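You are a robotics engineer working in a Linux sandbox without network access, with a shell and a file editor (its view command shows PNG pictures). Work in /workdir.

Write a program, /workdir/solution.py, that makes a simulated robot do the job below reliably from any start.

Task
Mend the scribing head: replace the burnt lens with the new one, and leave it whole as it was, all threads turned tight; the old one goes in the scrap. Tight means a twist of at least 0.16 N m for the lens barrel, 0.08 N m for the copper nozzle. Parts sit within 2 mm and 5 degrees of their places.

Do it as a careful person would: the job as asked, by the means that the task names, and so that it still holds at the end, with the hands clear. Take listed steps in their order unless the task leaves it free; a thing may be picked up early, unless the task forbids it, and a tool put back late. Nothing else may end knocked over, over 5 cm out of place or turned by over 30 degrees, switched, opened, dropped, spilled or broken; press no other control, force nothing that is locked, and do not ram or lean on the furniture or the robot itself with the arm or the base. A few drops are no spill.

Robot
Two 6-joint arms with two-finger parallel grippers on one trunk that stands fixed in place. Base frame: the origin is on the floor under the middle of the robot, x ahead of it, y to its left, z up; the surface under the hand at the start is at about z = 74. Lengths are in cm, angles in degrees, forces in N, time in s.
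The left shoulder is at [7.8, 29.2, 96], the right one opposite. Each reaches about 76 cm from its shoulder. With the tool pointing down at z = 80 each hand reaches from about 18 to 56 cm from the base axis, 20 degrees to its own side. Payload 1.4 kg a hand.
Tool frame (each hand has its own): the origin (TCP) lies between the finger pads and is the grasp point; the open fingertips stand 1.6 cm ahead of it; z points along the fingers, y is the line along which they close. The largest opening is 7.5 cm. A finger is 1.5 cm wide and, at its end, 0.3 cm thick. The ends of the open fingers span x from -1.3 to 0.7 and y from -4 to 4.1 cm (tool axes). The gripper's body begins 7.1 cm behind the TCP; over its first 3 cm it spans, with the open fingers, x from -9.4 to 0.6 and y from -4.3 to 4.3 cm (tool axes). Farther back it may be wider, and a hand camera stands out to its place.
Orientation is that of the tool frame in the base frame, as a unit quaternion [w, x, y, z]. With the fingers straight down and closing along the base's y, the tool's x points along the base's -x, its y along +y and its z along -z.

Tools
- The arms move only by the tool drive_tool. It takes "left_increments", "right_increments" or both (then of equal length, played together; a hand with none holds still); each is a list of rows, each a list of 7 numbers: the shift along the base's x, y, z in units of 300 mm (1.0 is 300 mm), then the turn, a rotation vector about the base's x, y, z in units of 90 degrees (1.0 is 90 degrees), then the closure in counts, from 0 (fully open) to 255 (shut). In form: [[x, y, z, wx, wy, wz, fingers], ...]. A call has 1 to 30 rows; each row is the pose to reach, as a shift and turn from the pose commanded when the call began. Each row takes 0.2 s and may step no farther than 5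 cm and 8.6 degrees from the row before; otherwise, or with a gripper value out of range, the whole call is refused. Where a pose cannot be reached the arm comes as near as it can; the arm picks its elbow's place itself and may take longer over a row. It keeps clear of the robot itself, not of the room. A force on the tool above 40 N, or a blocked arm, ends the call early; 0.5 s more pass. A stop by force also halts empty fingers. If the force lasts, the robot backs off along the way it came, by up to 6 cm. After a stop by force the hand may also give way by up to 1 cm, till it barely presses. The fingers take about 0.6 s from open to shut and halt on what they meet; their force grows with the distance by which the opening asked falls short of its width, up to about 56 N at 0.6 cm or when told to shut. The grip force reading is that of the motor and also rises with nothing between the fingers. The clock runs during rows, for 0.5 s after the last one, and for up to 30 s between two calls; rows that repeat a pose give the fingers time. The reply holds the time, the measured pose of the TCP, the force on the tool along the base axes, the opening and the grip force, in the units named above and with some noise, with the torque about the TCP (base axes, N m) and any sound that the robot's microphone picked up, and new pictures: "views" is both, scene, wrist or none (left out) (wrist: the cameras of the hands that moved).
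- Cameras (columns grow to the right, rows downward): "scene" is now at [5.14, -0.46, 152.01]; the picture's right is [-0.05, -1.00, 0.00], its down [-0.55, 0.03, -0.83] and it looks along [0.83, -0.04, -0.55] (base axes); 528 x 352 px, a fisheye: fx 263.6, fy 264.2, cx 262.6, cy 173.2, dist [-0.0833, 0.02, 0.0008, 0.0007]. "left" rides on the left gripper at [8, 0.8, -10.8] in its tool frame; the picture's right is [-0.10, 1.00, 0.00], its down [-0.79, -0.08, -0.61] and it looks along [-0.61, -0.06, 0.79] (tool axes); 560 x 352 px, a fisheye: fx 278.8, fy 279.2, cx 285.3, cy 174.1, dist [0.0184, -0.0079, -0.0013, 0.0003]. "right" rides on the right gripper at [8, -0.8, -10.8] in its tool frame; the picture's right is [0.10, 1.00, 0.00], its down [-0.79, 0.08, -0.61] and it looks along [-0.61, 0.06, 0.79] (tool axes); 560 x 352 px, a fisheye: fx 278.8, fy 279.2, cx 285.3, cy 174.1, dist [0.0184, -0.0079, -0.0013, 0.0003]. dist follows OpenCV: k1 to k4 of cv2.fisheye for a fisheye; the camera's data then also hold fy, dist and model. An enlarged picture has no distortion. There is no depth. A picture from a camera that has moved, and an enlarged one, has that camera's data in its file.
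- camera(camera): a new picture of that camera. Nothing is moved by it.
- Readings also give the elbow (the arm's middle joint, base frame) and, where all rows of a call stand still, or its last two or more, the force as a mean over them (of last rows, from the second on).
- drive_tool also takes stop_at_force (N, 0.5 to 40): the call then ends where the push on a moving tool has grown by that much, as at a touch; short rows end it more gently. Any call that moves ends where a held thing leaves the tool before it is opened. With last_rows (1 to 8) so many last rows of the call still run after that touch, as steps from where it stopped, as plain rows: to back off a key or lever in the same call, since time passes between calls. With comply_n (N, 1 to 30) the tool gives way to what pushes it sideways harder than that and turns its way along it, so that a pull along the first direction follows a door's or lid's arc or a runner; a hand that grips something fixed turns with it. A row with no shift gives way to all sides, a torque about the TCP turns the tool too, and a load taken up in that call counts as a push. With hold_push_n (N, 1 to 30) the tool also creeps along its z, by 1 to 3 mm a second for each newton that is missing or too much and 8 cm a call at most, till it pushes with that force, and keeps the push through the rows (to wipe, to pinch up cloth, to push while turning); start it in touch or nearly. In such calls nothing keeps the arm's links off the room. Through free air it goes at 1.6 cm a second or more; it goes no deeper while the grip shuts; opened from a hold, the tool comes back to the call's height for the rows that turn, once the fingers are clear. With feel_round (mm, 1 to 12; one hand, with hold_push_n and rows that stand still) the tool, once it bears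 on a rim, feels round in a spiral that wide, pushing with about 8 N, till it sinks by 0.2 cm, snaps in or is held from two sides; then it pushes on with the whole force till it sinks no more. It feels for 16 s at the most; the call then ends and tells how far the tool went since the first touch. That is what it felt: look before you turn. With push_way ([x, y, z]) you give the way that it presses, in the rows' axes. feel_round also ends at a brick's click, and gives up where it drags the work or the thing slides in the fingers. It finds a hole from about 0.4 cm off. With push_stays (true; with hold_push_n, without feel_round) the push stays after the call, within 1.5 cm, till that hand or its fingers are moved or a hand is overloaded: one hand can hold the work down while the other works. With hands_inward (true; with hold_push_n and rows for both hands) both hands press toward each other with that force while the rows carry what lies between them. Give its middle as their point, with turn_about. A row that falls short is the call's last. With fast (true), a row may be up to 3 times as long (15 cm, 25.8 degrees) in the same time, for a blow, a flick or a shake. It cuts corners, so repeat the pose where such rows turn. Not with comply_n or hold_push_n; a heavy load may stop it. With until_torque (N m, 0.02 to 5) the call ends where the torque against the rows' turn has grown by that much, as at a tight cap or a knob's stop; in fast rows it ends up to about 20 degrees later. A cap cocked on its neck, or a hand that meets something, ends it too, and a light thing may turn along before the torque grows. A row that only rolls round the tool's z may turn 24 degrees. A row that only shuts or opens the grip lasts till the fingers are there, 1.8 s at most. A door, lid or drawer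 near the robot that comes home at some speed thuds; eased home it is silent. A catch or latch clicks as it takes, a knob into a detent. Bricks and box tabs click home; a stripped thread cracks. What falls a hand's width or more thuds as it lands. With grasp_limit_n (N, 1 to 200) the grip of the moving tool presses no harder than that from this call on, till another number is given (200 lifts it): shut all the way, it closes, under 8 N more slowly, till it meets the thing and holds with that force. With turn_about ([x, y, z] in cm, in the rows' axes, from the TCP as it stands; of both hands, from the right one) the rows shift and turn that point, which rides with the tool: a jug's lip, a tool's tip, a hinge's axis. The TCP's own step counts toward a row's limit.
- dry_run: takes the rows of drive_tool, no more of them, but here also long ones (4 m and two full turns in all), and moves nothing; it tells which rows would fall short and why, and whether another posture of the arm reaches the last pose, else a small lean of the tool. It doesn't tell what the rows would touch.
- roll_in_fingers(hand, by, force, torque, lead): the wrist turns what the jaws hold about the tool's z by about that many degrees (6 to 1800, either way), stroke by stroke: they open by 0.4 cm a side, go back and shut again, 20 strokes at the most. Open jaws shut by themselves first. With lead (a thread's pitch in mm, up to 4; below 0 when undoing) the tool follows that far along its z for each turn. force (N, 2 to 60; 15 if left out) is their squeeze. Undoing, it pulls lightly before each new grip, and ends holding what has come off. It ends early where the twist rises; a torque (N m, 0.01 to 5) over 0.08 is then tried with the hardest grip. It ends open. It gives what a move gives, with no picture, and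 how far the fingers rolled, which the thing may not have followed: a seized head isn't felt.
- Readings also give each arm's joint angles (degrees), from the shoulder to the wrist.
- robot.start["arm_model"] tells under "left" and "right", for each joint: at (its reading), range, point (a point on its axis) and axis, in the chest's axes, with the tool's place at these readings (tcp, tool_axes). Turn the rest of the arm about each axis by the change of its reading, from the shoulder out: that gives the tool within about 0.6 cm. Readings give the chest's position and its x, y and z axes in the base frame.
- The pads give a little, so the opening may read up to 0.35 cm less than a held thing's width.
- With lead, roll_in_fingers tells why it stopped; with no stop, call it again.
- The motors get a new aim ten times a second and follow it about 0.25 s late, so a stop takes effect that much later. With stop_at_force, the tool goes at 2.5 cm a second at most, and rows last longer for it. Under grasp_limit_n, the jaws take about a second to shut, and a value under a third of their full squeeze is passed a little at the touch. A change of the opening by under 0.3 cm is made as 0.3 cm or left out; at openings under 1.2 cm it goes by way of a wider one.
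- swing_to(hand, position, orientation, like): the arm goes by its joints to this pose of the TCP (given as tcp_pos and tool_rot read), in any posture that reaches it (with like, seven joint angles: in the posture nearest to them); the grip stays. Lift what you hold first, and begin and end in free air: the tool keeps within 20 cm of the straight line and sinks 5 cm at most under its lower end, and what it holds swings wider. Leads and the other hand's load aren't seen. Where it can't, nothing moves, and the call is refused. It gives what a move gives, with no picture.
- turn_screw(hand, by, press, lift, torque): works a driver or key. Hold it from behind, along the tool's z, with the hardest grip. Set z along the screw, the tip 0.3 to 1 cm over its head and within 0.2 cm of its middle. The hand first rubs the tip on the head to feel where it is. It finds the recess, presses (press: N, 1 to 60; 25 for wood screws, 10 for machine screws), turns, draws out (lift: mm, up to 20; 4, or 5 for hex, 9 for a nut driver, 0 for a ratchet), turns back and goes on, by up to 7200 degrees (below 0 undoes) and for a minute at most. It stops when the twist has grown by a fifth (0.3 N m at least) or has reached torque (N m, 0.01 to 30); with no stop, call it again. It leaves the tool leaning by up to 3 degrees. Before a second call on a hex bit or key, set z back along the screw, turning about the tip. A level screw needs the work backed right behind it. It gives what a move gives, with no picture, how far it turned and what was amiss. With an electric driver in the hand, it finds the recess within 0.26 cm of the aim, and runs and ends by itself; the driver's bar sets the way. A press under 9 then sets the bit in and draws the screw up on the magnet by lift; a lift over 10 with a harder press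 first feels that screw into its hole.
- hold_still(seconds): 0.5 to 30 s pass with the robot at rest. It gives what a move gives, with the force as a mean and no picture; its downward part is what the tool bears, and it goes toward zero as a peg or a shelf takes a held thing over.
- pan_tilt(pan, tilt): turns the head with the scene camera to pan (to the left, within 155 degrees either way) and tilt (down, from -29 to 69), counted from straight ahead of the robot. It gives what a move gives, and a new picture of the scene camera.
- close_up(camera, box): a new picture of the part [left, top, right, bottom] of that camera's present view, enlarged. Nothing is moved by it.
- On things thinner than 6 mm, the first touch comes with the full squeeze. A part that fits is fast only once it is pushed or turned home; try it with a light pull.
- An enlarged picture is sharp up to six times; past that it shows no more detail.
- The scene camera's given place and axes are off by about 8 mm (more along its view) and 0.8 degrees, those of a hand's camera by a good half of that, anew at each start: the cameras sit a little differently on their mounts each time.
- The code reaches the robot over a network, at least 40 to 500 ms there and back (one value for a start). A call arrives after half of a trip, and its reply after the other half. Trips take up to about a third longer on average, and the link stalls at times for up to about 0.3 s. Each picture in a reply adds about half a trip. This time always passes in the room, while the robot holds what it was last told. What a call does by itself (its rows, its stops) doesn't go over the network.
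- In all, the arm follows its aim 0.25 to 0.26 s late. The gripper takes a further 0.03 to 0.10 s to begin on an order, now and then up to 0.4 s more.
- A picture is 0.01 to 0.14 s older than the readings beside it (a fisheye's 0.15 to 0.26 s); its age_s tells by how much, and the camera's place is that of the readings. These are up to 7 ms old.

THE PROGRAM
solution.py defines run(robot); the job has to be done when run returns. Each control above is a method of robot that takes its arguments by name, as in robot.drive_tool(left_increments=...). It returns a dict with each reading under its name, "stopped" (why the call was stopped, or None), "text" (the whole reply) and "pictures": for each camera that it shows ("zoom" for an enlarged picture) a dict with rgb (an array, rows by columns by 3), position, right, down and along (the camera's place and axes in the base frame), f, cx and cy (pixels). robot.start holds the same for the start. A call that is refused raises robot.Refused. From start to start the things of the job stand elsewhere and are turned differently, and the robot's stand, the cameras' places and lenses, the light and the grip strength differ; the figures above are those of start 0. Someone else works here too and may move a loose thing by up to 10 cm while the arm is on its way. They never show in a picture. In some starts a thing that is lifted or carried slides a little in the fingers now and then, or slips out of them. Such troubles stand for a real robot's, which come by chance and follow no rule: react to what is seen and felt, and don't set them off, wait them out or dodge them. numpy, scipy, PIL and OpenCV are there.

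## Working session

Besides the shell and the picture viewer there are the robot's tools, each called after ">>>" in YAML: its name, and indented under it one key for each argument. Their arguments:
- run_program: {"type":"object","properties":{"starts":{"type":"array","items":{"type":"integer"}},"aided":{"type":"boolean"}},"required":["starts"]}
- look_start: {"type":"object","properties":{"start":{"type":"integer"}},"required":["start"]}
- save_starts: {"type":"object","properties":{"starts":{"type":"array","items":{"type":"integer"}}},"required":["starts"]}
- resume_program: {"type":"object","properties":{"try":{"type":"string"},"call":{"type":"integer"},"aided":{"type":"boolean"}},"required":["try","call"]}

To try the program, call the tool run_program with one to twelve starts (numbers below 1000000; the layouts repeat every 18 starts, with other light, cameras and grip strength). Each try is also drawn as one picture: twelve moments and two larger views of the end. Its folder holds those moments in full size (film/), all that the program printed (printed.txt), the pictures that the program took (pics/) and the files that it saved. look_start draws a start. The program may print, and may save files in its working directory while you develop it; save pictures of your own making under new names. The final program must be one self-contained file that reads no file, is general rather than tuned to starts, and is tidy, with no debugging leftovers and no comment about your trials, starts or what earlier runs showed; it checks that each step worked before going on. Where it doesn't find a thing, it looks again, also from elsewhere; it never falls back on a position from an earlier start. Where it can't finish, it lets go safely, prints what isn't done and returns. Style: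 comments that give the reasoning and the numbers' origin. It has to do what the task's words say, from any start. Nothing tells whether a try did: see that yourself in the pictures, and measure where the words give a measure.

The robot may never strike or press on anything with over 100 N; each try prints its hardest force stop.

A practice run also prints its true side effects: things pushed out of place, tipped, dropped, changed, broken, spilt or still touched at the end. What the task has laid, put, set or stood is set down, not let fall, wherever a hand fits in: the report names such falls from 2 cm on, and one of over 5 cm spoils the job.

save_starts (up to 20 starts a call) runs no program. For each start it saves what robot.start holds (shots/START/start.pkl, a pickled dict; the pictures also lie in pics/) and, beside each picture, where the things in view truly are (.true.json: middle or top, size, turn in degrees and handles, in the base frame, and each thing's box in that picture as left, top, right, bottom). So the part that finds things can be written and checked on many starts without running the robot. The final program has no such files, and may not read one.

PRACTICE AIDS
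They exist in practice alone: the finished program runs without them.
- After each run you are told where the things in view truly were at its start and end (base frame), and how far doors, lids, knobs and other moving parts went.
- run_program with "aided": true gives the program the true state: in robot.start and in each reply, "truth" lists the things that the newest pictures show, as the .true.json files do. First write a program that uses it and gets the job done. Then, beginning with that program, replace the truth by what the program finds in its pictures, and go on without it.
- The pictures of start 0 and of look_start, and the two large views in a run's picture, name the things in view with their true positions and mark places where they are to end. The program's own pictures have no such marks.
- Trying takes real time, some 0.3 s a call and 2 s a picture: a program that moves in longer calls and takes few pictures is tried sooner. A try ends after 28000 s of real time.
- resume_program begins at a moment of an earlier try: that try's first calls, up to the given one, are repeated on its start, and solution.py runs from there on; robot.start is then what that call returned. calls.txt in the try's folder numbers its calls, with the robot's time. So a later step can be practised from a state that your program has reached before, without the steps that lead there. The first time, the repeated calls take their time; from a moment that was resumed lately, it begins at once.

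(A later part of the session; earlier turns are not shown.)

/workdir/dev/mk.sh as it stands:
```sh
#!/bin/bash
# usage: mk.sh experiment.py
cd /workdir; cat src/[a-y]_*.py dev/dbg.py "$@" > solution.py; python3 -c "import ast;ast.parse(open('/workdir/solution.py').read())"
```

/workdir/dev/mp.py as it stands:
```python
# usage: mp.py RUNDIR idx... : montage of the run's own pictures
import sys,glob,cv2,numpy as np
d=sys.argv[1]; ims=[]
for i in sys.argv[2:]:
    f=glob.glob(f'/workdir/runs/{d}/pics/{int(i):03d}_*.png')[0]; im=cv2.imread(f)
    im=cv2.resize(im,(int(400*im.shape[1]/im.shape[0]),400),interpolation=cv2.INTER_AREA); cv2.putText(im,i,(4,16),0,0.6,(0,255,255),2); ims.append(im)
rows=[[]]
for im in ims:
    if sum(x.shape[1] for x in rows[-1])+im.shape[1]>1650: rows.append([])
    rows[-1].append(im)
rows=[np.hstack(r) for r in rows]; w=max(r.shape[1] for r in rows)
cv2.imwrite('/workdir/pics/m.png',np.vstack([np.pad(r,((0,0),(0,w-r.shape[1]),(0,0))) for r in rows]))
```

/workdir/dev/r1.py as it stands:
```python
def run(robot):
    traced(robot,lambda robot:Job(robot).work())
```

```bash
cd /workdir; ls runs/058_start225/pics | grep png | tr '\n' ' '; sed -n 115,180p runs/058_start225/calls.txt | tr '\n' ';'; cat src/h_hands.py
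```

```text
000_left.png 000_right.png 000_scene.png 003_scene.png 004_zoom.png 007_zoom.png 008_zoom.png 010_zoom.png 013_zoom.png 015_zoom.png 019_zoom.png 022_zoom.png 032_zoom.png 039_zoom.png 046_zoom.png 053_zoom.png 060_zoom.png 067_zoom.png 074_zoom.png 076_zoom.png 081_zoom.png 085_zoom.png 092_zoom.png 096_zoom.png 098_zoom.png 107_zoom.png 112_zoom.png 116_zoom.png 118_zoom.png 123_zoom.png 129_zoom.png 132_zoom.png 134_zoom.png 142_zoom.png 143_right.png 146_zoom.png 148_zoom.png 150_zoom.png 152_zoom.png 154_zoom.png 157_zoom.png 161_zoom.png 163_zoom.png 165_zoom.png 167_zoom.png 170_zoom.png 173_zoom.png 176_zoom.png 178_zoom.png 180_zoom.png 183_zoom.png 186_zoom.png 188_zoom.png 190_zoom.png 193_zoom.png 196_zoom.png 202_zoom.png 207_zoom.png 115 214.2 s drive_tool;116 214.3 s close_up;117 215.0 s camera;118 217.9 s drive_tool;119 218.1 s close_up;120 219.9 s drive_tool;121 220.1 s close_up;122 221.4 s drive_tool;123 221.6 s close_up;124 223.0 s drive_tool;125 223.1 s close_up;126 224.5 s drive_tool;127 224.7 s close_up;128 226.0 s drive_tool;129 227.7 s drive_tool;130 227.8 s close_up;131 229.4 s drive_tool;132 230.9 s drive_tool;133 231.0 s close_up;134 232.3 s drive_tool;135 232.4 s close_up;136 233.8 s drive_tool;137 233.9 s close_up;138 235.3 s drive_tool;139 235.4 s close_up;140 236.8 s drive_tool;141 238.7 s drive_tool;142 238.8 s close_up;143 240.3 s drive_tool;144 241.7 s drive_tool;145 241.8 s close_up;146 243.2 s drive_tool;147 243.3 s close_up;148 244.7 s drive_tool;149 244.8 s close_up;150 246.2 s drive_tool;151 246.3 s close_up;152 247.6 s drive_tool;153 249.3 s drive_tool;154 249.4 s close_up;155 250.9 s drive_tool;156 252.5 s drive_tool;157 252.7 s close_up;158 254.0 s drive_tool;159 254.1 s close_up;160 255.5 s drive_tool;161 255.6 s close_up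;162 257.0 s drive_tool;163 257.1 s close_up;164 258.4 s drive_tool;165 260.1 s drive_tool;166 260.2 s close_up;167 261.8 s drive_tool;168 263.9 s drive_tool;169 267.0 s drive_tool;170 274.2 s drive_tool;171 274.4 s close_up;172 275.8 s drive_tool;173 277.5 s drive_tool;174 278.9 s drive_tool;175 280.2 s drive_tool;176 280.3 s close_up;177 282.1 s drive_tool;178 286.0 s drive_tool;179 291.7 s drive_tool;# ---------------------------------------------------------------- gripping and carrying

LEANS = {15: 0.0, 24: 0.6, 6: 0.8, 32: 1.5, -6: 2.0, 39: 2.5, 45: 3.0}     # and their cost; at 15 the TCP is under the wrist
ANY_LEAN = {lean: abs(wrap(lean - 15)) / 40 for lean in np.arange(-180, 180, 7.5)}       # against a fallen part's axis
LIFT = 1.5              # parts are carried this far above what they come off


class Handler(Workplace):
    """Takes parts from place to place. A goal is the head, the tray, or an arm: that stands for bare
    bench where this arm can take the part up again."""

    @staticmethod
    def standoff(thing, height):
        """How far the hand backs off from a grip at this height to have its fingertips clear of the thing."""
        return thing.height - height + 3.2

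    def expect(self, thing, reach):
        """Look at a thing, and count it as lost if it is not there."""
        if not self.see(thing, reach):
            if thing is not self.head:
                self.things.remove(thing)
            raise Trouble(f"the {thing.name} is not where or as it was")

    @staticmethod
    def opening(thing, width):
        """How wide the fingers are as they come round a thing. Fallen parts mostly lie close to others."""
        return min(OPEN, width + (1.6 if thing.toppled else 2.6))

    def reach_for(self, thing, height, width, choose):
        """Bring the open fingers round a thing at this height, with the hold and heading that `choose`
        gives for its place. It is looked at from above and again between the fingers: it may have been moved."""
        arm, back = self.arm, self.standoff(thing, height)
        arm.open_to(self.opening(thing, width))
        for _ in range(5):
            (hold, heading), planned = choose(), thing.T
            self.travel(backed(held_at(planned, hold, heading), back))
            self.expect(thing, 2.5)
            if apart(thing.T, planned) < (1.0 if thing.toppled else 2.5):
                grip, planned = held_at(thing.T, hold, heading), thing.T
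                stopped = arm.follow(line(arm.aim, backed(grip, back)) + line(backed(grip, back), grip, 1.5))
                # Seen along its axis, a fallen ring's wall mirrors the bench: then the look from above has to do.
                if not stopped and (self.see(thing, 0.8) or thing.toppled) and apart(thing.T, planned) < 0.8:
                    arm.settle(held_at(thing.T, hold, heading), 0.13)
                    return hold, heading
                arm.move(backed(arm.aim, back), 2)
        raise Trouble(f"the fingers can't be brought round the {thing.name}")

    def let_go(self, thing, height, width):
        self.arm.open_to(min(OPEN, width + 1.8))
        self.arm.move(backed(self.arm.aim, self.standoff(thing, height)), 2)
        self.arm.trim()

    def see_load(self, view):
        """Measure how the part lies in the fingers now, since it may have slid."""
        part = self.arm.load
        if not (self.fit(view, part, 0.4, FREE) or self.fit(view, part, 1.5, FREE)):
            return False
        part.hold = inv(self.arm.T) @ part.T
        return True

    def check_load(self, view):
        """Rings can drop out of a pile unfelt, as the fingers shut on the next one. What is left has to be
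        set down: upright if the hand can lean that far, else as it hangs."""
        arm, part = self.arm, self.arm.load
        name, count = part.name, len(part.rings)
        if self.see_load(view) or count < 2:
            return
        rest = fit_caught(view, part, arm.T[:3, 1])
        if rest and np.isfinite(self.best_place(rest, inv(arm.T) @ rest.T, arm)[0]):
            part.rings, part.hold = rest.rings, inv(arm.T) @ rest.T
        if len(part.rings) < count or not self.unsure:
            raise Slip(f"the {name} has slid in the fingers")

    # -- planning

    def places(self, part, goal):
        """Poses at which a part could be put, with their costs."""
        if goal is self.head:
            return [(0.0, goal.place(part))]
        if goal is self.tray:
            # 2 cm off its middle, the opening fingers still clear its walls. Scrap that has fallen may lie in any way.
            ways = [(0, np.eye(4))] + [(2, part.inverted), *((4, way) for way in part.lying)] * part.toppled
            return [(0.2 * norm(xy) + cost, goal.T @ pose([*xy, TRAY_FLOOR]) @ way)
                    for xy in itertools.product((-2, 0, 2), repeat=2) for cost, way in ways]
        # On bare bench, handy for the arms, and with room for the hand beside each other thing. What has
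        # slipped once may topple when it is let go, and needs more room.
        xy = self.head.T[:2, 3] + np.mgrid[-28:29:2, -28:29:2].reshape(2, -1).T
        room = self.bench.at(self.bench.room, xy)
        costs = np.where(room > 3.2, 0.4 * np.maximum(0, (9 if self.fallen else 5.5) - room), np.inf)
        costs += 0.08 * np.linalg.norm(xy - self.head.T[:2, 3], axis=1)
        for arm in {self.arm, goal}:
            costs += 0.2 * np.maximum(0, np.abs(np.linalg.norm(xy - arm.shoulder[:2], axis=1) - 36) - 9)
        for thing in self.things:
            if thing is self.head or not thing.holds(part) or thing.seat(part) > 0:
                free = thing.distance(np.c_[xy, np.full(len(xy), BENCH + 0.5)]) > 4.5
                # Beyond 50 cm from the shoulder the hand leans, and needs the room before the thing too.
                way = thing.centre[:2] - goal.shoulder[:2]
                spots = thing.centre[:2] - np.outer([0, 0.5, 1], unit(way) * max(0, norm(way) - 50))
                costs += np.where(free, 0.35 * np.maximum(0, 13 - np.linalg.norm(xy[:, None] - spots, axis=2).min(1)), np.inf)
        places = []
        while len(places) < 12 and np.isfinite(costs.min()):
            best = costs.argmin()
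            places.append((costs[best], standing(xy[best])))
            costs[np.linalg.norm(xy - xy[best], axis=1) < (5 if part.toppled else 2.5)] = np.inf
        return places + self.halfway_places(part, places) if part.toppled and len(part.rings) < 2 else places

    def halfway_places(self, part, places):
        """One grip turns a part over by about a right angle. If that won't stand it up, it is first laid
        on its side, in such a way that the next grip will; at worst it is only moved to where there is room."""
        planner, back = self.planner(self.opening(part, part.width), but=[part]), self.standoff(part, part.grip_height)
        options = {}
        for (index, (cost, place)), hold in itertools.product(enumerate(places), map(part.holding, (-45, 45, 60))):
            cost += planner.best(place, part.eased(hold, place), back, LIFT)[0]
            for turn, way in enumerate(part.lying) if np.isfinite(cost) else ():
                total = 8 + cost + planner.best(place @ way, hold, back, LIFT)[0]
                options[index, turn] = min(total, options.get((index, turn), np.inf))
        inverted = [(50 + cost, place @ part.inverted) for cost, place in places if part.rings]
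        return [(cost, places[index][1] @ part.lying[turn]) for (index, turn), cost in options.items()] + inverted

    def rise(self, part, goal):
        """From how high a part is lowered to its place."""
        return LIFT + (part.depth if goal is self.head else TRAY_H - TRAY_FLOOR if goal is self.tray else 0.5)

    def best_place(self, part, hold, goal, places=None):
        """The cost, pose and heading of the best way to put a part down with this hold."""
        planner, best = self.planner(part.width + 1.8, but=(part, goal)), (np.inf, None, None)
        back = self.standoff(part, part.grip_height)
        for cost, place in sorted(places or self.places(part, goal), key=lambda each: each[0]):
            if cost < best[0]:
                more, heading = planner.best(place, part.eased(hold, place), back, self.rise(part, goal))
                best = (cost + more, place, heading) if cost + more < best[0] else best
        return best

    def owner(self, part):
        """The thing on the bench that a part belongs to."""
        return next(thing for thing in self.things if thing.holds(part))

    def best_grip(self, part, goal):
        """The cost, hold (on the thing that the part belongs to) and heading of the best grip on a part
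        that also suits where it is to go."""
        owner, places = self.owner(part), self.places(part, goal)
        back = self.standoff(owner, owner.seat(part) + part.grip_height)
        planner, best = self.planner(self.opening(part, part.width), but=[owner]), (np.inf, None, None)
        for lean, cost in sorted((ANY_LEAN if part.toppled else LEANS).items(), key=lambda each: each[1]):
            hold = part.holding(lean) @ spin(0, -owner.seat(part))
            more, heading = planner.best(owner.T, hold, back, self.rise(part, owner))
            # From a flatter hand the camera can't line a part up with its seat.
            if cost + more < best[0] and (lean < 35 or goal is not self.head):
                cost += more + self.best_place(part, part.holding(lean), goal, places)[0]
                best = (cost, hold, heading) if cost < best[0] else best
        return best

    def best_carry(self, part, goal):
        """The cost, arm and goal: with the arm at work if it can, else with the other; failing that, only as
        far as a handier place."""
        working = self.arm
        nearest = goal if goal in self.arms else min(self.arms, key=lambda arm: arm.distance(goal.T[:3, 3]))
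        options = [(0, working, goal), (4, self.idle, goal)] + [(4, working, nearest), (8, self.idle, nearest)] * (nearest is not goal)
        best = (np.inf, working, goal)
        for cost, arm, target in options:
            if cost < best[0]:
                self.arm = arm      # on trial
                cost += self.best_grip(part, target)[0]
                best = (cost, arm, target) if cost < best[0] else best
        self.arm = working
        return best

    def nested(self, part):
        """Whether another ring lies at a fallen part's foot, and whether one lies at its mouth."""
        ends = apply(part.T, [UP * -0.5, UP * (part.height + 0.7)])
        return sum((other.distance(ends) < 0 for other in self.things if isinstance(other, Pile) and other is not part), np.zeros(2)) > 0

    # -- doing

    def pick(self, part, goal):
        """Take a part off the head, a pile or the bench."""
        arm, owner = self.arm, self.owner(part)

        def choose():
            cost, hold, heading = self.best_grip(part, goal)
            if np.isinf(cost):
                raise Trouble(f"the {part.name} is out of reach")
            return hold, heading

        self.reach_for(owner, owner.seat(part) + part.grip_height, part.width, choose)
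        part.T = owner.T @ spin(0, owner.seat(part))
        if not arm.squeeze(part.grip_force, part.width):
            raise Trouble(f"the fingers did not shut on the {part.name}")
        start, rest = arm.aim, owner is self.head or owner.seat(part) > 0
        if rest:
            owner.give(part)
        else:
            self.things.remove(owner)
        arm.load, part.hold = part, inv(arm.T) @ part.T
        if rest:
            arm.move(lifted(start, 1.0), 0.4)
        elif part.toppled and any(self.nested(part)):
            start = pose(2 * SPIGOT * part.T[:3, 2] * (1 if self.nested(part)[0] else -1)) @ start
            arm.move(start, 0.4)
        if rest and isinstance(part, Barrel) and self.came_along(owner, part):
            arm.move(start, 0.4)
            owner.take(part)
            self.let_go(owner, owner.seat(part) + part.grip_height, part.width)
            owner.thread.undone -= 360
            raise Trouble("the barrel still hangs on its thread")
        arm.move(lifted(start, self.rise(part, owner)), 0.8)

    def came_along(self, head, barrel):
        """With the barrel lifted by a centimetre: whether the head has risen with it."""
        view, before = self.look(head, barrel), head.T
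        self.see_load(view)
        risen = self.fit(view, head, 1.2, FREE) and head.T[2, 3] > before[2, 3] + 0.5
        head.T = before
        return risen

    def set_down(self, part, goal):
        """Stand the held part in the tray or on the bench."""
        arm = self.arm
        for _ in range(4):
            _, place, heading = self.best_place(part, part.hold, goal)
            if place is None:
                raise Trouble(f"there is no place to set the {part.name} down")
            try:
                self.travel(held_at(lifted(place, self.rise(part, goal)), part.eased(part.hold, place), heading))
            except Trouble:
                self.bench.occupy(place[:2, 3])     # so that another is tried next time
                raise
            view = self.look(part, margin=2.5)
            self.check_load(view)
            if goal is self.tray:
                planned = goal.T
                if not self.see(goal, 2.5):
                    self.seek(goal)
                elif norm((goal.T - planned)[:3, 3]) < 3:
                    place = goal.T @ inv(planned) @ place
                    break
            else:
                # Since the bench was mapped, something may have been moved to this very place.
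                ground = apply(standing(place[:2, 3]), np.vstack([arc("dark", radius, 0.4, 16)[:, :3] for radius in (1, 2, 3)]))
                view = view.covered(part.solids(part.T))
                if sum(view.values(view.coloured(colour), ground).sum() for colour in (*HUES, "white")) < 5:
                    break
                self.bench.occupy(place[:2, 3])
        else:
            raise Trouble(f"no free place for the {part.name} is to be seen")
        # Down till it bears: the force reading's noise is 1.5 N. A tilted ring bears sooner, by 0.02 cm a degree.
        hold = part.eased(part.hold, place)
        level = lifted(place, 0.02 * angle_between(hold[:3, 2], part.hold[:3, 2]))
        for height in (0.7, -0.25, -0.55, -0.85):
            arm.move(held_at(lifted(level, height), hold, heading), 1.0 if height > 0 else 0.3, rest=1 + (height < 0))
            if arm.force[2] > 4 and height < 0:
                break
        part.T, part.floor = place, BENCH + TRAY_FLOOR * (goal is self.tray)
        part.toppled = tilt_of(place) > 45
        self.things.append(part)
        self.let_go(part, part.grip_height, part.width)
        self.expect(part, 1.0)

    def see_head(self, view):
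        return self.fit(view, self.head, 0.6) or self.fit(view, self.head, 2.5, yaws=range(-12, 13, 6))

    def off_seat(self, part):
        """Look at the held part over the head. Its shift from its seat, or None if either is not seen."""
        view = self.look(self.head, part)
        return (part.T - self.head.place(part))[:3, 3] if self.see_load(view) and self.see_head(view) else None

    def check_head(self, view):
        """Whether the head carries just what it is thought to. Notes whether the topmost part is askew."""
        head = self.head
        if not self.see_head(view):
            return False
        if head.top:
            # The base alone tells where the part belongs.
            self.fit(view.covered(head.top.solids(head.place(head.top))), head, 0.3)
            part = head.barrel or Pile(head.rings[-1:])
            part.T = head.place(part)
            if not self.fit(view, part, 0.6, FREE):
                return False
            shift = (part.T - head.place(part))[:3, 3]
            head.askew = max(norm(shift[:2]), abs(shift[2])) > 0.25 or tilt_of(part.T) > 4
            return norm(shift) < 0.8
        return True

    def put_on(self, part):
        """Put the held part on the head: line it up just above by sight, lower it, and see that it sits."""
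        arm, head = self.arm, self.head

        def above(height):
            return held_at(lifted(head.place(part), height), part.hold, heading)

        for _ in range(4):
            _, place, heading = self.best_place(part, part.hold, head)
            if place is None:
                raise Trouble("the head is out of reach")
            self.travel(above(self.rise(part, head)))
            view = self.look(head, part)
            self.check_load(view)
            if not self.see_head(view):
                self.seek(head)
            elif norm((head.place(part) - place)[:3, 3]) < 3:
                break
        else:
            raise Trouble(f"the {part.name} and the head can't be seen together")
        for _ in range(4):
            arm.move(above(part.depth + 0.3), 0.6)
            for _ in range(4):
                off = self.off_seat(part)
                if off is None or norm(off[:2]) < 0.1:
                    break
                arm.move(nudge(arm.aim, 0.7 * gap(above(part.depth + 0.3), arm.T)))
            start, drop = arm.aim, arm.T[2, 3] - above(0)[2, 3]
            for height in np.arange(part.depth - 0.7, 0.5, -2.2):
                arm.move(lifted(start, height - drop), 0.5)
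                if arm.lag[2] > 0.4:
                    break
            else:
                arm.move(lifted(start, -0.2 - drop), 0.2, rest=2)
                off = self.off_seat(part)
                if off is not None and off[2] < 0.17 and norm(off[:2]) < 0.25:
                    break
            arm.move(start, 0.5)
        else:
            raise Trouble(f"the {part.name} won't go on to its seat")
        head.take(part)
        self.let_go(part, part.grip_height, part.width)
        if not self.check_head(self.look(head)) or head.askew:
            raise Trouble(f"the {part.name} does not seem to sit right")

    def draw_clear(self, part):
        """No finger fits between a ring on its side and what it has rolled against. So it is pinched by its
        faces, at the top of its wall, and drawn away. Whether this hand can do that."""
        arm, planner = self.arm, self.planner(RING_H + 1.6, but=[part])
        shifts = 6 * spin(np.arange(0, 360, 20))[:, :3, 0]
        room = np.min([thing.distance(part.centre + shifts) for thing in planner.things], axis=0)
        shift = pose(shifts[np.minimum(room, self.bench.at(self.bench.room, part.centre + shifts) + 2).argmax()])

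        def grip(side, lean):
            return tool_pose(part.centre + 1.3 * UP, direction(part.T[:, 2]) + side, lean)

        def ease(way):
            poses = [grip(*way), backed(grip(*way), 3.5), shift @ grip(*way), shift @ backed(grip(*way), 3.5)]
            return min(planner.clearance(poses).min(), planner.room(poses).min() / 8, 2 - abs(way[1] - 15) / 100)

        way = max(itertools.product((-90, 90), range(-30, 46, 15)), key=ease)
        if ease(way) < 0.3:
            return False
        arm.open_to(RING_H + 1.6)
        self.travel(backed(grip(*way), 3.5))
        for back in (2.2, 0):
            self.expect(part, 1.5)
            arm.settle(backed(grip(*way), back), 0.15)
        if arm.squeeze(part.grip_force, RING_H):
            arm.move(lifted(shift @ arm.aim, 0.3))
            part.T = shift @ part.T
        self.let_go(part, part.grip_height, RING_H)
        self.expect(part, 2.5)
        return True

    def make_room(self, part):
        """The hand can't get at a part: draw it clear, or set aside the nearest thing that may be in its way."""
        owner = self.owner(part)
        if part.rings and abs(tilt_of(owner.T) - 90) < 20 and not any(self.nested(owner)):
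            self.use(self.nearer_arm(owner))
            if self.draw_clear(owner):
                return
        for thing in sorted(self.things, key=lambda thing: norm(thing.centre - owner.centre)):
            if thing not in (self.head, self.tray, owner) and norm(thing.centre - owner.centre) < 18:
                self.bench.occupy(thing.centre[:2])
                if np.isfinite(self.best_carry(thing, self.arm)[0]):
                    return self.carry(thing, self.arm)
        raise Trouble(f"the {part.name} is out of reach")

    def carry(self, part, goal):
        cost, arm, goal = self.best_carry(part, goal)
        if np.isinf(cost):
            return self.make_room(part)
        self.use(arm)
        self.pick(part, goal)
        if goal is self.head:
            self.put_on(part)
        else:
            self.set_down(part, goal)
```

View /workdir/runs/058_start225/film.png

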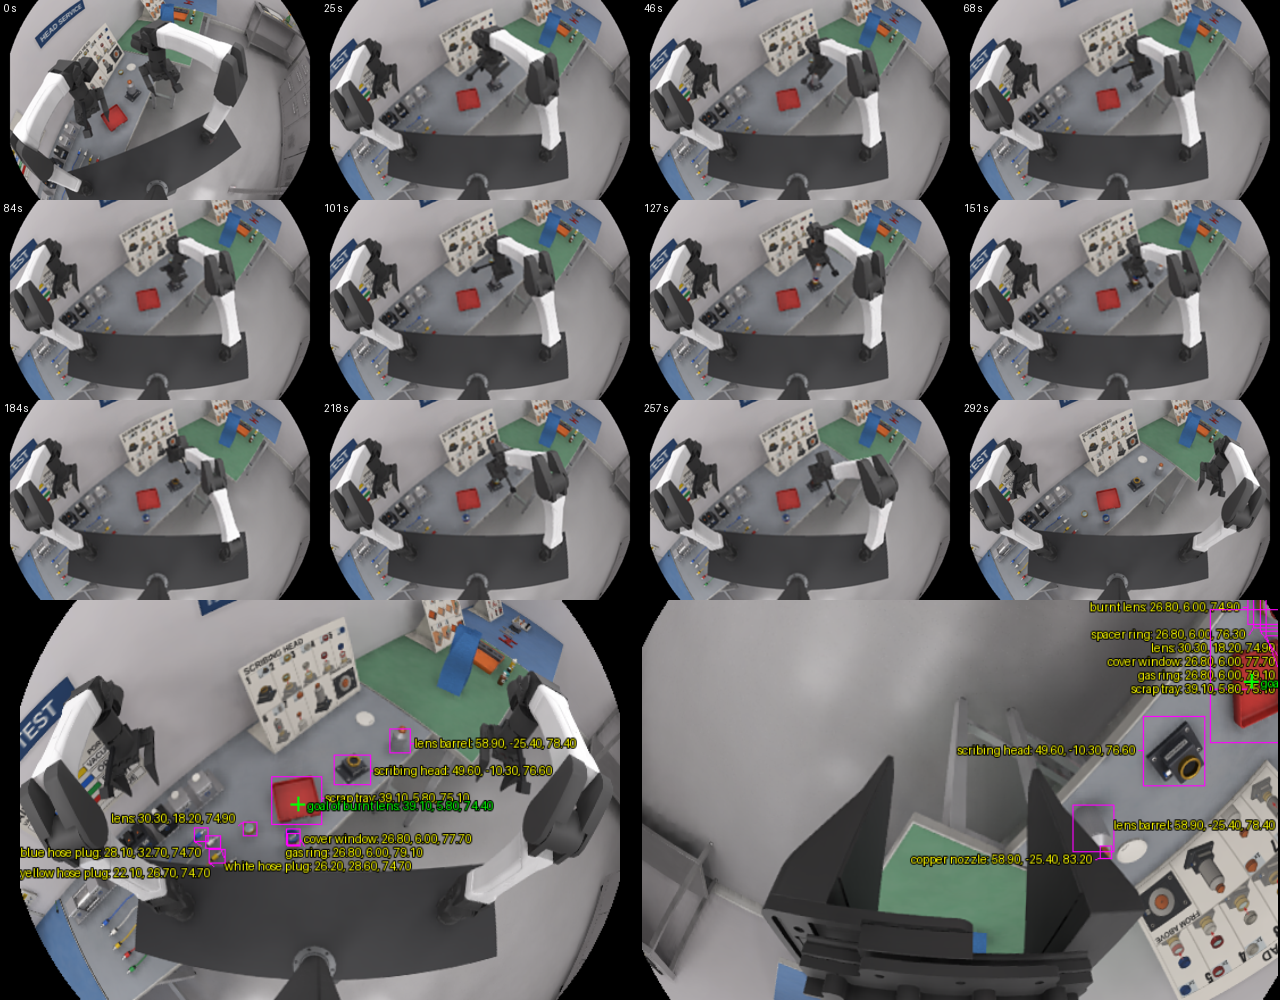

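```bash
cd /workdir; python3 dev/mp.py runs/058_start225 129 132 134 142 146 148 150 152 154 157 161 170 183 196 202 207; ls runs/058_start225/pics/m.png; sed -n 100,118p runs/058_start225/calls.txt | tr '\n' ';'; sed -n 135,281p src/d_arm.py
```

```text
100 189.0 s drive_tool;101 190.8 s drive_tool;102 192.3 s drive_tool;103 193.5 s drive_tool;104 193.7 s close_up;105 195.5 s drive_tool;106 198.9 s drive_tool;107 199.0 s close_up;108 200.8 s drive_tool;109 201.0 s close_up;110 202.2 s drive_tool;111 203.3 s drive_tool;112 204.3 s drive_tool;113 207.7 s drive_tool;114 209.2 s drive_tool;115 214.2 s drive_tool;116 214.3 s close_up;117 215.0 s camera;118 217.9 s drive_tool;
    def bearing(self, point):
        return direction(point[:2] - self.shoulder[:2])

    def distance(self, point):
        return norm(np.asarray(point)[:2] - self.shoulder[:2])

    # -- moving

    def send(self, rows, **options):
        """Command these poses, as the robot reads them. Returns why it stopped early, if it did."""
        for first in range(0, len(rows), 30):
            chunk = rows[first:first + 30]
            increments = [[*map(float, gap(T, self.command) / [30, 30, 30, 90, 90, 90]), self.closure] for T in chunk]
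            self.take(self.robot.drive_tool(**{self.side + "_increments": increments}, views="none", **options))
            stopped = self.reply["stopped"]
            # After a stop, or a row that fell short, the robot commands the place where the hand has got to.
            self.command = self.read if stopped or "out of reach" in self.reply["text"] else chunk[-1]
            load = self.load
            if load and self.opening < load.width - 0.8:
                self.load = None
                raise Slip(f"the {load.name} slipped out of the fingers")
            if load and "left the tool" in (stopped or ""):
                raise Slip(f"some of the {load.name} slipped out of the fingers")
            if stopped:
                return stopped
        return None

    def follow(self, poses, rest=1, **options):
        """Go through these poses and stay `rest` rows at the last."""
        angles, room = self.solve(poses)
        if room.min() < 0:
            raise Trouble(f"a pose is out of the {self.side} arm's reach")
        poses = list(self.chain(angles)[0])
        limits = (14.0, 25.0) if options.get("fast") else (4.8, 8.5)
        rows = [T for A, B in zip([self.command] + poses, poses) for T in line(A, B, *limits)]
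        return self.send(rows + rows[-1:] * rest, **options)

    def move(self, goal, step=1.0, **options):
        return self.follow(line(self.aim, goal, step), **options)

    def settle(self, goal, tolerance):
        """Move, and make up for what the hand falls short, unless it bears on something: in free air the
        force reads under 8 N. The servos make up for about half by themselves."""
        for attempt in range(3):
            miss = gap(goal, self.T)
            if norm(miss[:3]) < tolerance or (attempt and norm(self.force) > 15):
                break
            self.move(nudge(self.aim, 0.6 * miss) if attempt else goal)

    def trim(self):
        """Near its own body the robot cuts rows short by up to 0.3 cm without a word, and counts on from there.
        In free air the hand ends some 0.1 cm to any side of its command, so a lag that lasts is such a miscount."""
        self.command = nudge(self.command, 0.3 * self.lag)

    def open_to(self, width):
        self.load = None
        closure = int(round(255 * (1 - width / OPEN)))
        if closure != self.closure:
            self.closure = closure
            self.send([self.command] * 3)

    def squeeze(self, force, width):
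        """Shut the fingers. Whether they have met something this wide; the pads give up to 0.35 cm."""
        self.closure = 255
        for _ in range(2):      # the gripper is sometimes late
            self.send([self.command] * 4, grasp_limit_n=force)
            if self.opening < width + 0.15:
                break
        return width - 0.45 < self.opening < width + 0.15

    # -- seeing

    def locate(self, view):
        """Put a view of this hand's camera where the camera truly is."""
        view.mount = pose(self.mount_error) @ inv(self.read) @ view.given
        view.T = self.T @ pose(R=rot(self.errors[18:])) @ view.mount
        view.covers = [apply(self.T, solid) for solid in finger_solids(self.opening)]
        return view

    def find_fingers(self):
        """The camera sits up to 1.3 cm from its given place. The fingers in its picture tell where."""
        def outline(view, T):
            return finger_outline(view, T, self.opening)

        view = self.look(apply(self.T, np.vstack([(FINGER[1:6] + [0, self.opening / 2, 0]) * [1, s, 1] for s in (1, -1)])), 35)
        depths = [pose(unit(self.T[:3, 3] - view.eye) * d) @ self.T for d in np.arange(-1.5, 1.6, 0.3)]
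        fit = refine(view, outline, search(view, outline, depths, 1.2), [1, 1, 1, 0.3, 0.3, 0.3], 0.25, self.T)
        if fit.share > 0.6:
            self.mount_error -= apply(inv(self.T), fit.T[:3, 3])
        return fit.share > 0.6

    def learn(self, view, fit, stand):
        """Take in a sight of the head, which stands level on the bench, and fit the error model anew. Sights
        with the same `stand` show it at the same place. Returns the head's pose."""
        _, points, axes = self.chain(self.angles)
        # Play in the joints, about 0.12 degrees each, is what the model can't follow.
        play = np.c_[np.radians(np.cross(axes[0], fit.T[:3, 3] - points[0])), axes[0]]
        doubt = fit.doubt + 0.12 ** 2 * play.T @ play + np.diag(np.square([0.01] * 3 + [0.1] * 3))
        self.sightings.append((self.angles, self.read, view.mount @ inv(view.T) @ fit.T,
                               np.linalg.cholesky(np.linalg.inv(doubt)).T, stand))
        angles, read, seen, weights, stands = map(np.array, zip(*self.sightings))

        def misses(errors, trust):
            heads = self.correction(angles, errors) @ read @ pose(R=rot(errors[18:])) @ seen
            result = np.zeros((len(heads), 6))
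            for each in np.unique(stands):
                rows = np.flatnonzero(stands == each)
                level = standing(heads[rows[-1], :2, 3], yaw_of(heads[rows[-1]]))
                miss = np.c_[heads[rows, :3, 3] - level[:3, 3], rotvec(heads[rows, :3, :3] @ level[:3, :3].T)]
                W = weights[rows] * trust[rows, None, None]
                miss, free = (W @ miss[..., None]).ravel(), W[:, :, [0, 1, 5]].reshape(-1, 3)
                result[rows] = (miss - free @ np.linalg.lstsq(free, miss, rcond=None)[0]).reshape(-1, 6)
            return result.ravel()

        trust = np.ones(len(angles))
        for _ in range(3):
            miss = misses(self.errors, trust)
            J = np.stack([(misses(self.errors + 0.01 * step, trust) - miss) / 0.01 for step in np.diag(self.DOUBT)], 1)
            step = np.linalg.solve(J.T @ J + np.eye(len(self.DOUBT)), -J.T @ miss - self.errors / self.DOUBT)
            self.errors = self.errors + step * self.DOUBT
            # A sight that disagrees with the rest, as of a head that was tipped or pushed, loses its say.
            trust = 1 / np.sqrt(1 + np.square((miss + J @ step).reshape(-1, 6) / trust[:, None]).sum(1) / 16)
        self.trust = trust
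        before = view.T
        self.locate(view)
        return view.T @ inv(before) @ fit.T

    def look(self, points, border=8):
        """An enlarged picture that holds these points."""
        wide = View(self.robot.start["pictures"][self.side])
        wide.T = self.T @ pose(self.mount_error) @ self.mount
        return self.locate(enlarge(self.robot, self.side, wide, points, border))

    def glance(self):
        return self.locate(View(self.robot.camera(camera=self.side)["pictures"][self.side]))


def enlarge(robot, camera, wide, points, border):
    uv = np.clip(wide.pix(points), 0, wide.size)
    # A box under a sixth of the picture's width shows no more detail.
    half = np.clip(np.ptp(uv, axis=0).max() / 2 + border, wide.size[0] / 12, wide.size[1] / 2)
    middle = np.clip((uv.min(0) + uv.max(0)) / 2, half, wide.size - half)
    box = [int(v) for v in (*(middle - half), *(middle + half))]
    return View(robot.close_up(camera=camera, box=box)["pictures"]["zoom"])

Traceback (most recent call last):
  File "/workdir/dev/mp.py", line 5, in <module>
    f=glob.glob(f'/workdir/runs/{d}/pics/{int(i):03d}_*.png')[0]; im=cv2.imread(f)
      ~~~~~~~~~~~~~~~~~~~~~~~~~~~~~~~~~~~~~~~~~~~~~~~~~~~~~~~^^^
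IndexError: list index out of range
ls: cannot access 'runs/058_start225/pics/m.png': No such file or directory
```

View /workdir/runs/058_start225/pics/m.png

```text
The path /workdir/runs/058_start225/pics/m.png does not exist. Please provide a valid path.
```

```bash
cd /workdir; cat dev/mp.py; python3 dev/mp.py 058_start225 129 132 134 142 146 148 150 152 154 157 161 170 183 196 202 207
```

```text
# usage: mp.py RUNDIR idx... : montage of the run's own pictures
import sys,glob,cv2,numpy as np
d=sys.argv[1]; ims=[]
for i in sys.argv[2:]:
    f=glob.glob(f'/workdir/runs/{d}/pics/{int(i):03d}_*.png')[0]; im=cv2.imread(f)
    im=cv2.resize(im,(int(400*im.shape[1]/im.shape[0]),400),interpolation=cv2.INTER_AREA); cv2.putText(im,i,(4,16),0,0.6,(0,255,255),2); ims.append(im)
rows=[[]]
for im in ims:
    if sum(x.shape[1] for x in rows[-1])+im.shape[1]>1650: rows.append([])
    rows[-1].append(im)
rows=[np.hstack(r) for r in rows]; w=max(r.shape[1] for r in rows)
cv2.imwrite('/workdir/pics/m.png',np.vstack([np.pad(r,((0,0),(0,w-r.shape[1]),(0,0))) for r in rows]))
```

View /workdir/pics/m.png

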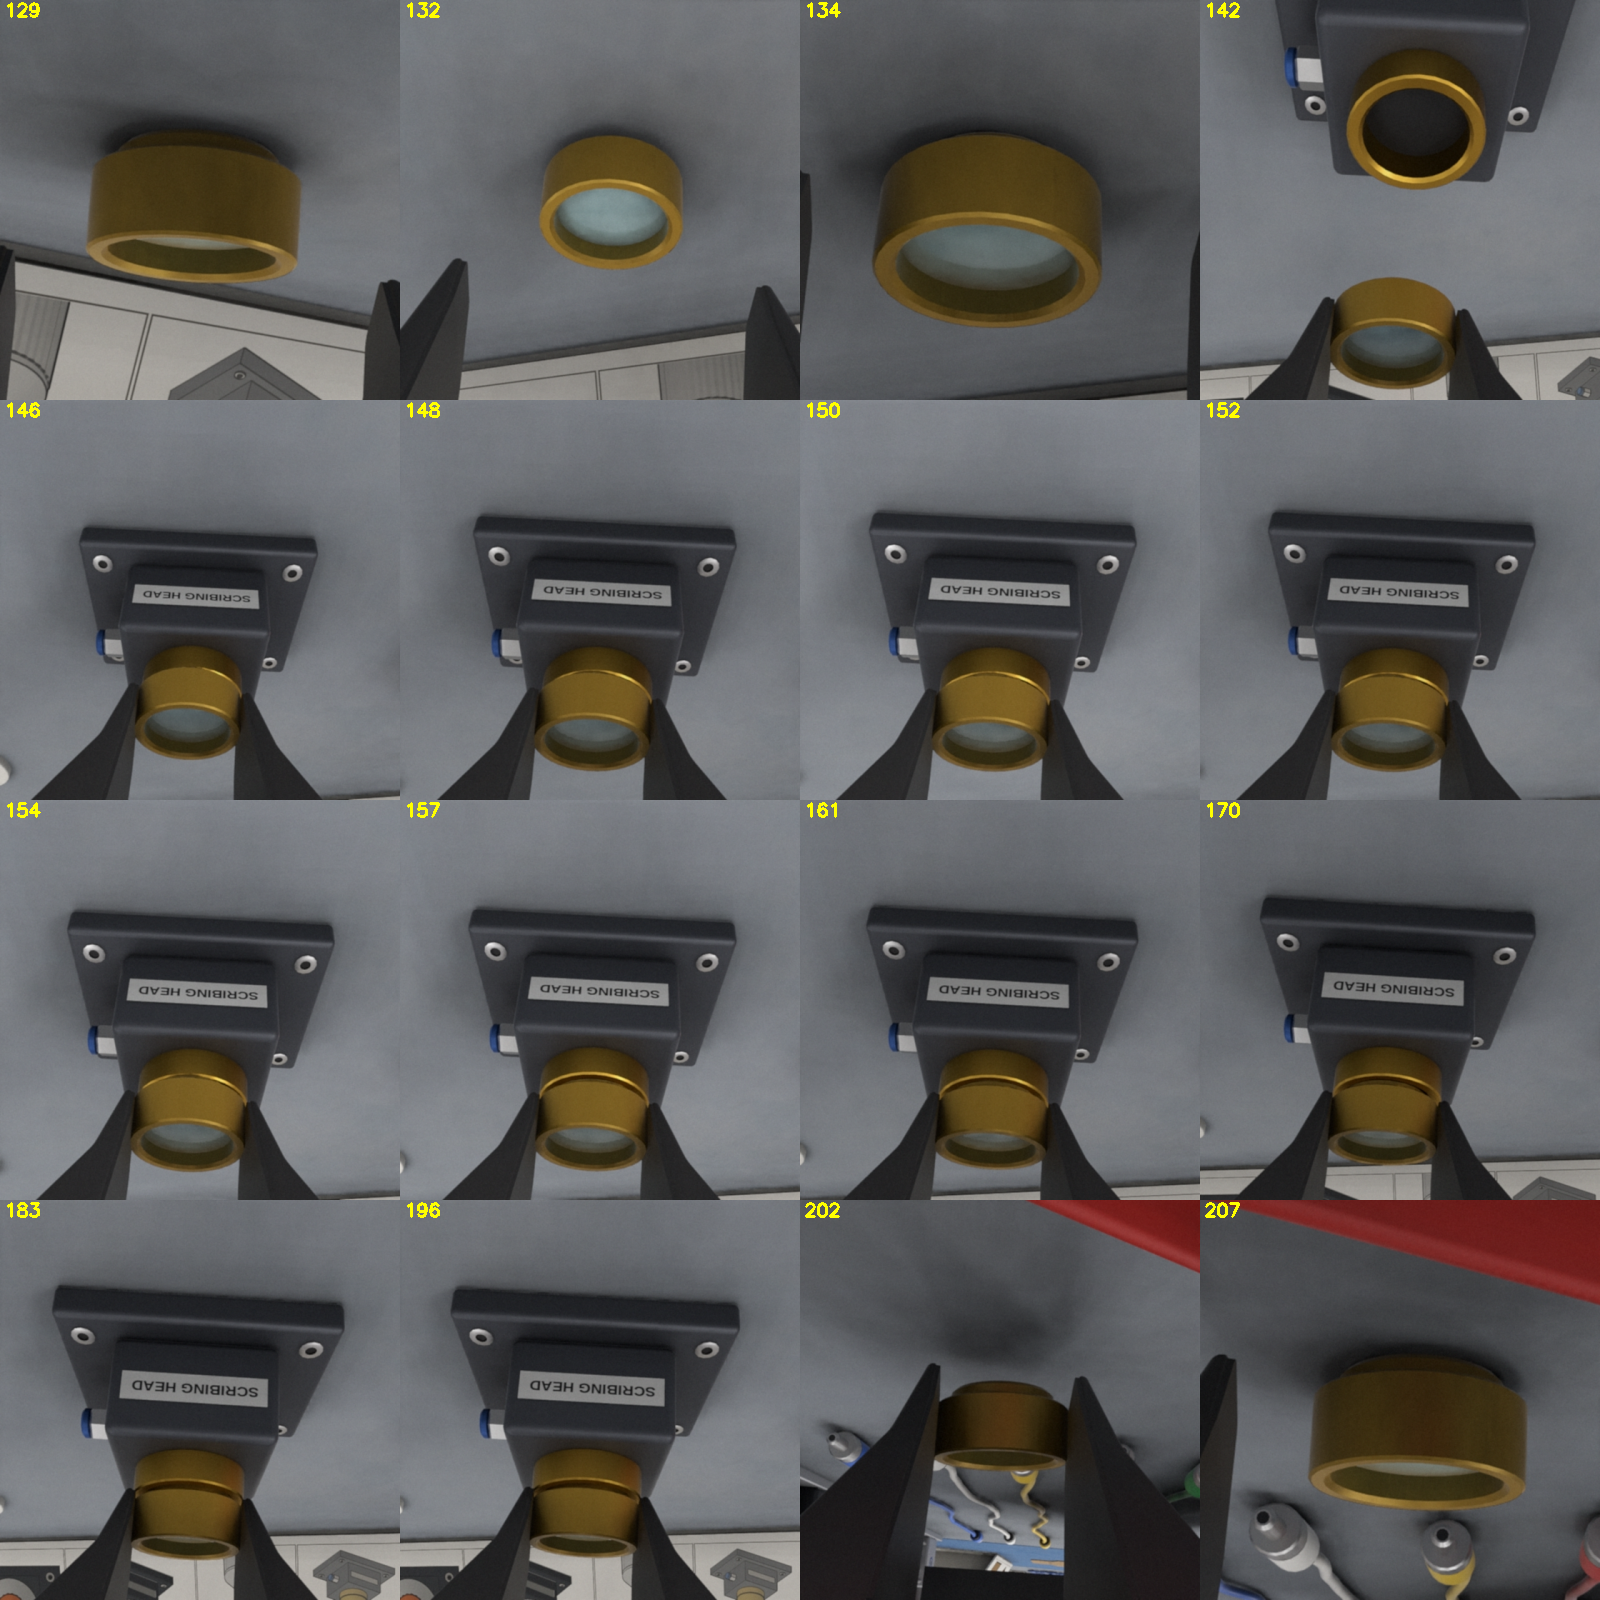

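```bash
cd /workdir; dev/mk.sh dev/trace.py dev/r1.py
```

```text
(no output)
```

>>> run_program:
  starts: [225]
  aided: true

```text
start 225: the program ran to its end; ended at 902 s after 357 calls; force stops 0; side effects: none; picture: runs/059_start225/film.png
truly, at the start (base frame, cm): scribing head middle [48.9, -9.5, 76.6], turned -61.0 degrees; lens middle [68.4, -8.0, 74.9], turned 19.0 degrees; lens barrel middle [48.9, -9.5, 82.7], turned -61.0 degrees; copper nozzle middle [48.9, -9.5, 87.5], turned -61.0 degrees; scrap top [39.1, 5.8, 74.4], turned 104.0 degrees; scrap tray middle [39.1, 5.8, 75.1], turned -76.0 degrees; red hose plug middle [20.2, 22.7, 74.7], turned -135.0 degrees; green hose plug middle [16.2, 20.8, 74.7], turned -135.0 degrees; yellow hose plug middle [22.1, 26.7, 74.7], turned -135.0 degrees; white hose plug middle [26.2, 28.6, 74.7], turned -135.0 degrees; blue hose plug middle [28.1, 32.7, 74.7], turned -135.0 degrees
truly, at the end (base frame, cm): scribing head middle [49.2, -9.0, 76.6], turned -53.0 degrees; lens middle [49.2, -9.0, 79.7], turned 51.0 degrees; spacer ring middle [29.9, 12.1, 74.9], turned 6.0 degrees; cover window middle [54.8, 0.8, 74.9], turned -76.0 degrees; gas ring middle [55.2, -19.1, 74.9], turned 9.0 degrees; lens barrel middle [59.1, -24.8, 78.4], turned -10.0 degrees; copper nozzle middle [59.1, -24.8, 83.2], turned -10.0 degrees; burnt lens middle [26.8, 16.7, 74.9], turned 5.0 degrees; scrap top [39.1, 5.8, 74.4], turned 104.0 degrees; blue hose plug middle [28.1, 32.7, 74.7], turned -135.0 degrees; white hose plug middle [26.2, 28.6, 74.7], turned -135.0 degrees; yellow hose plug middle [22.1, 26.7, 74.7], turned -135.0 degrees; red hose plug middle [20.2, 22.7, 74.7], turned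 -135.0 degrees; green hose plug middle [16.2, 20.8, 74.7], turned -135.0 degrees; scrap tray middle [39.1, 5.8, 75.1], turned -76.0 degrees
Trouble: the spacer ring with what is on it has slid in the fingers.
Trouble: the spacer ring is not where or as it was.
Trouble: the spacer ring is not where or as it was.
Trouble: the spacer ring is not where or as it was.
Trouble: the spacer ring is not where or as it was.
Trouble: the spacer ring is not where or as it was.
Not finished: the head is not whole; the threads are not tight; the burnt lens has not been seen in the scrap.
```

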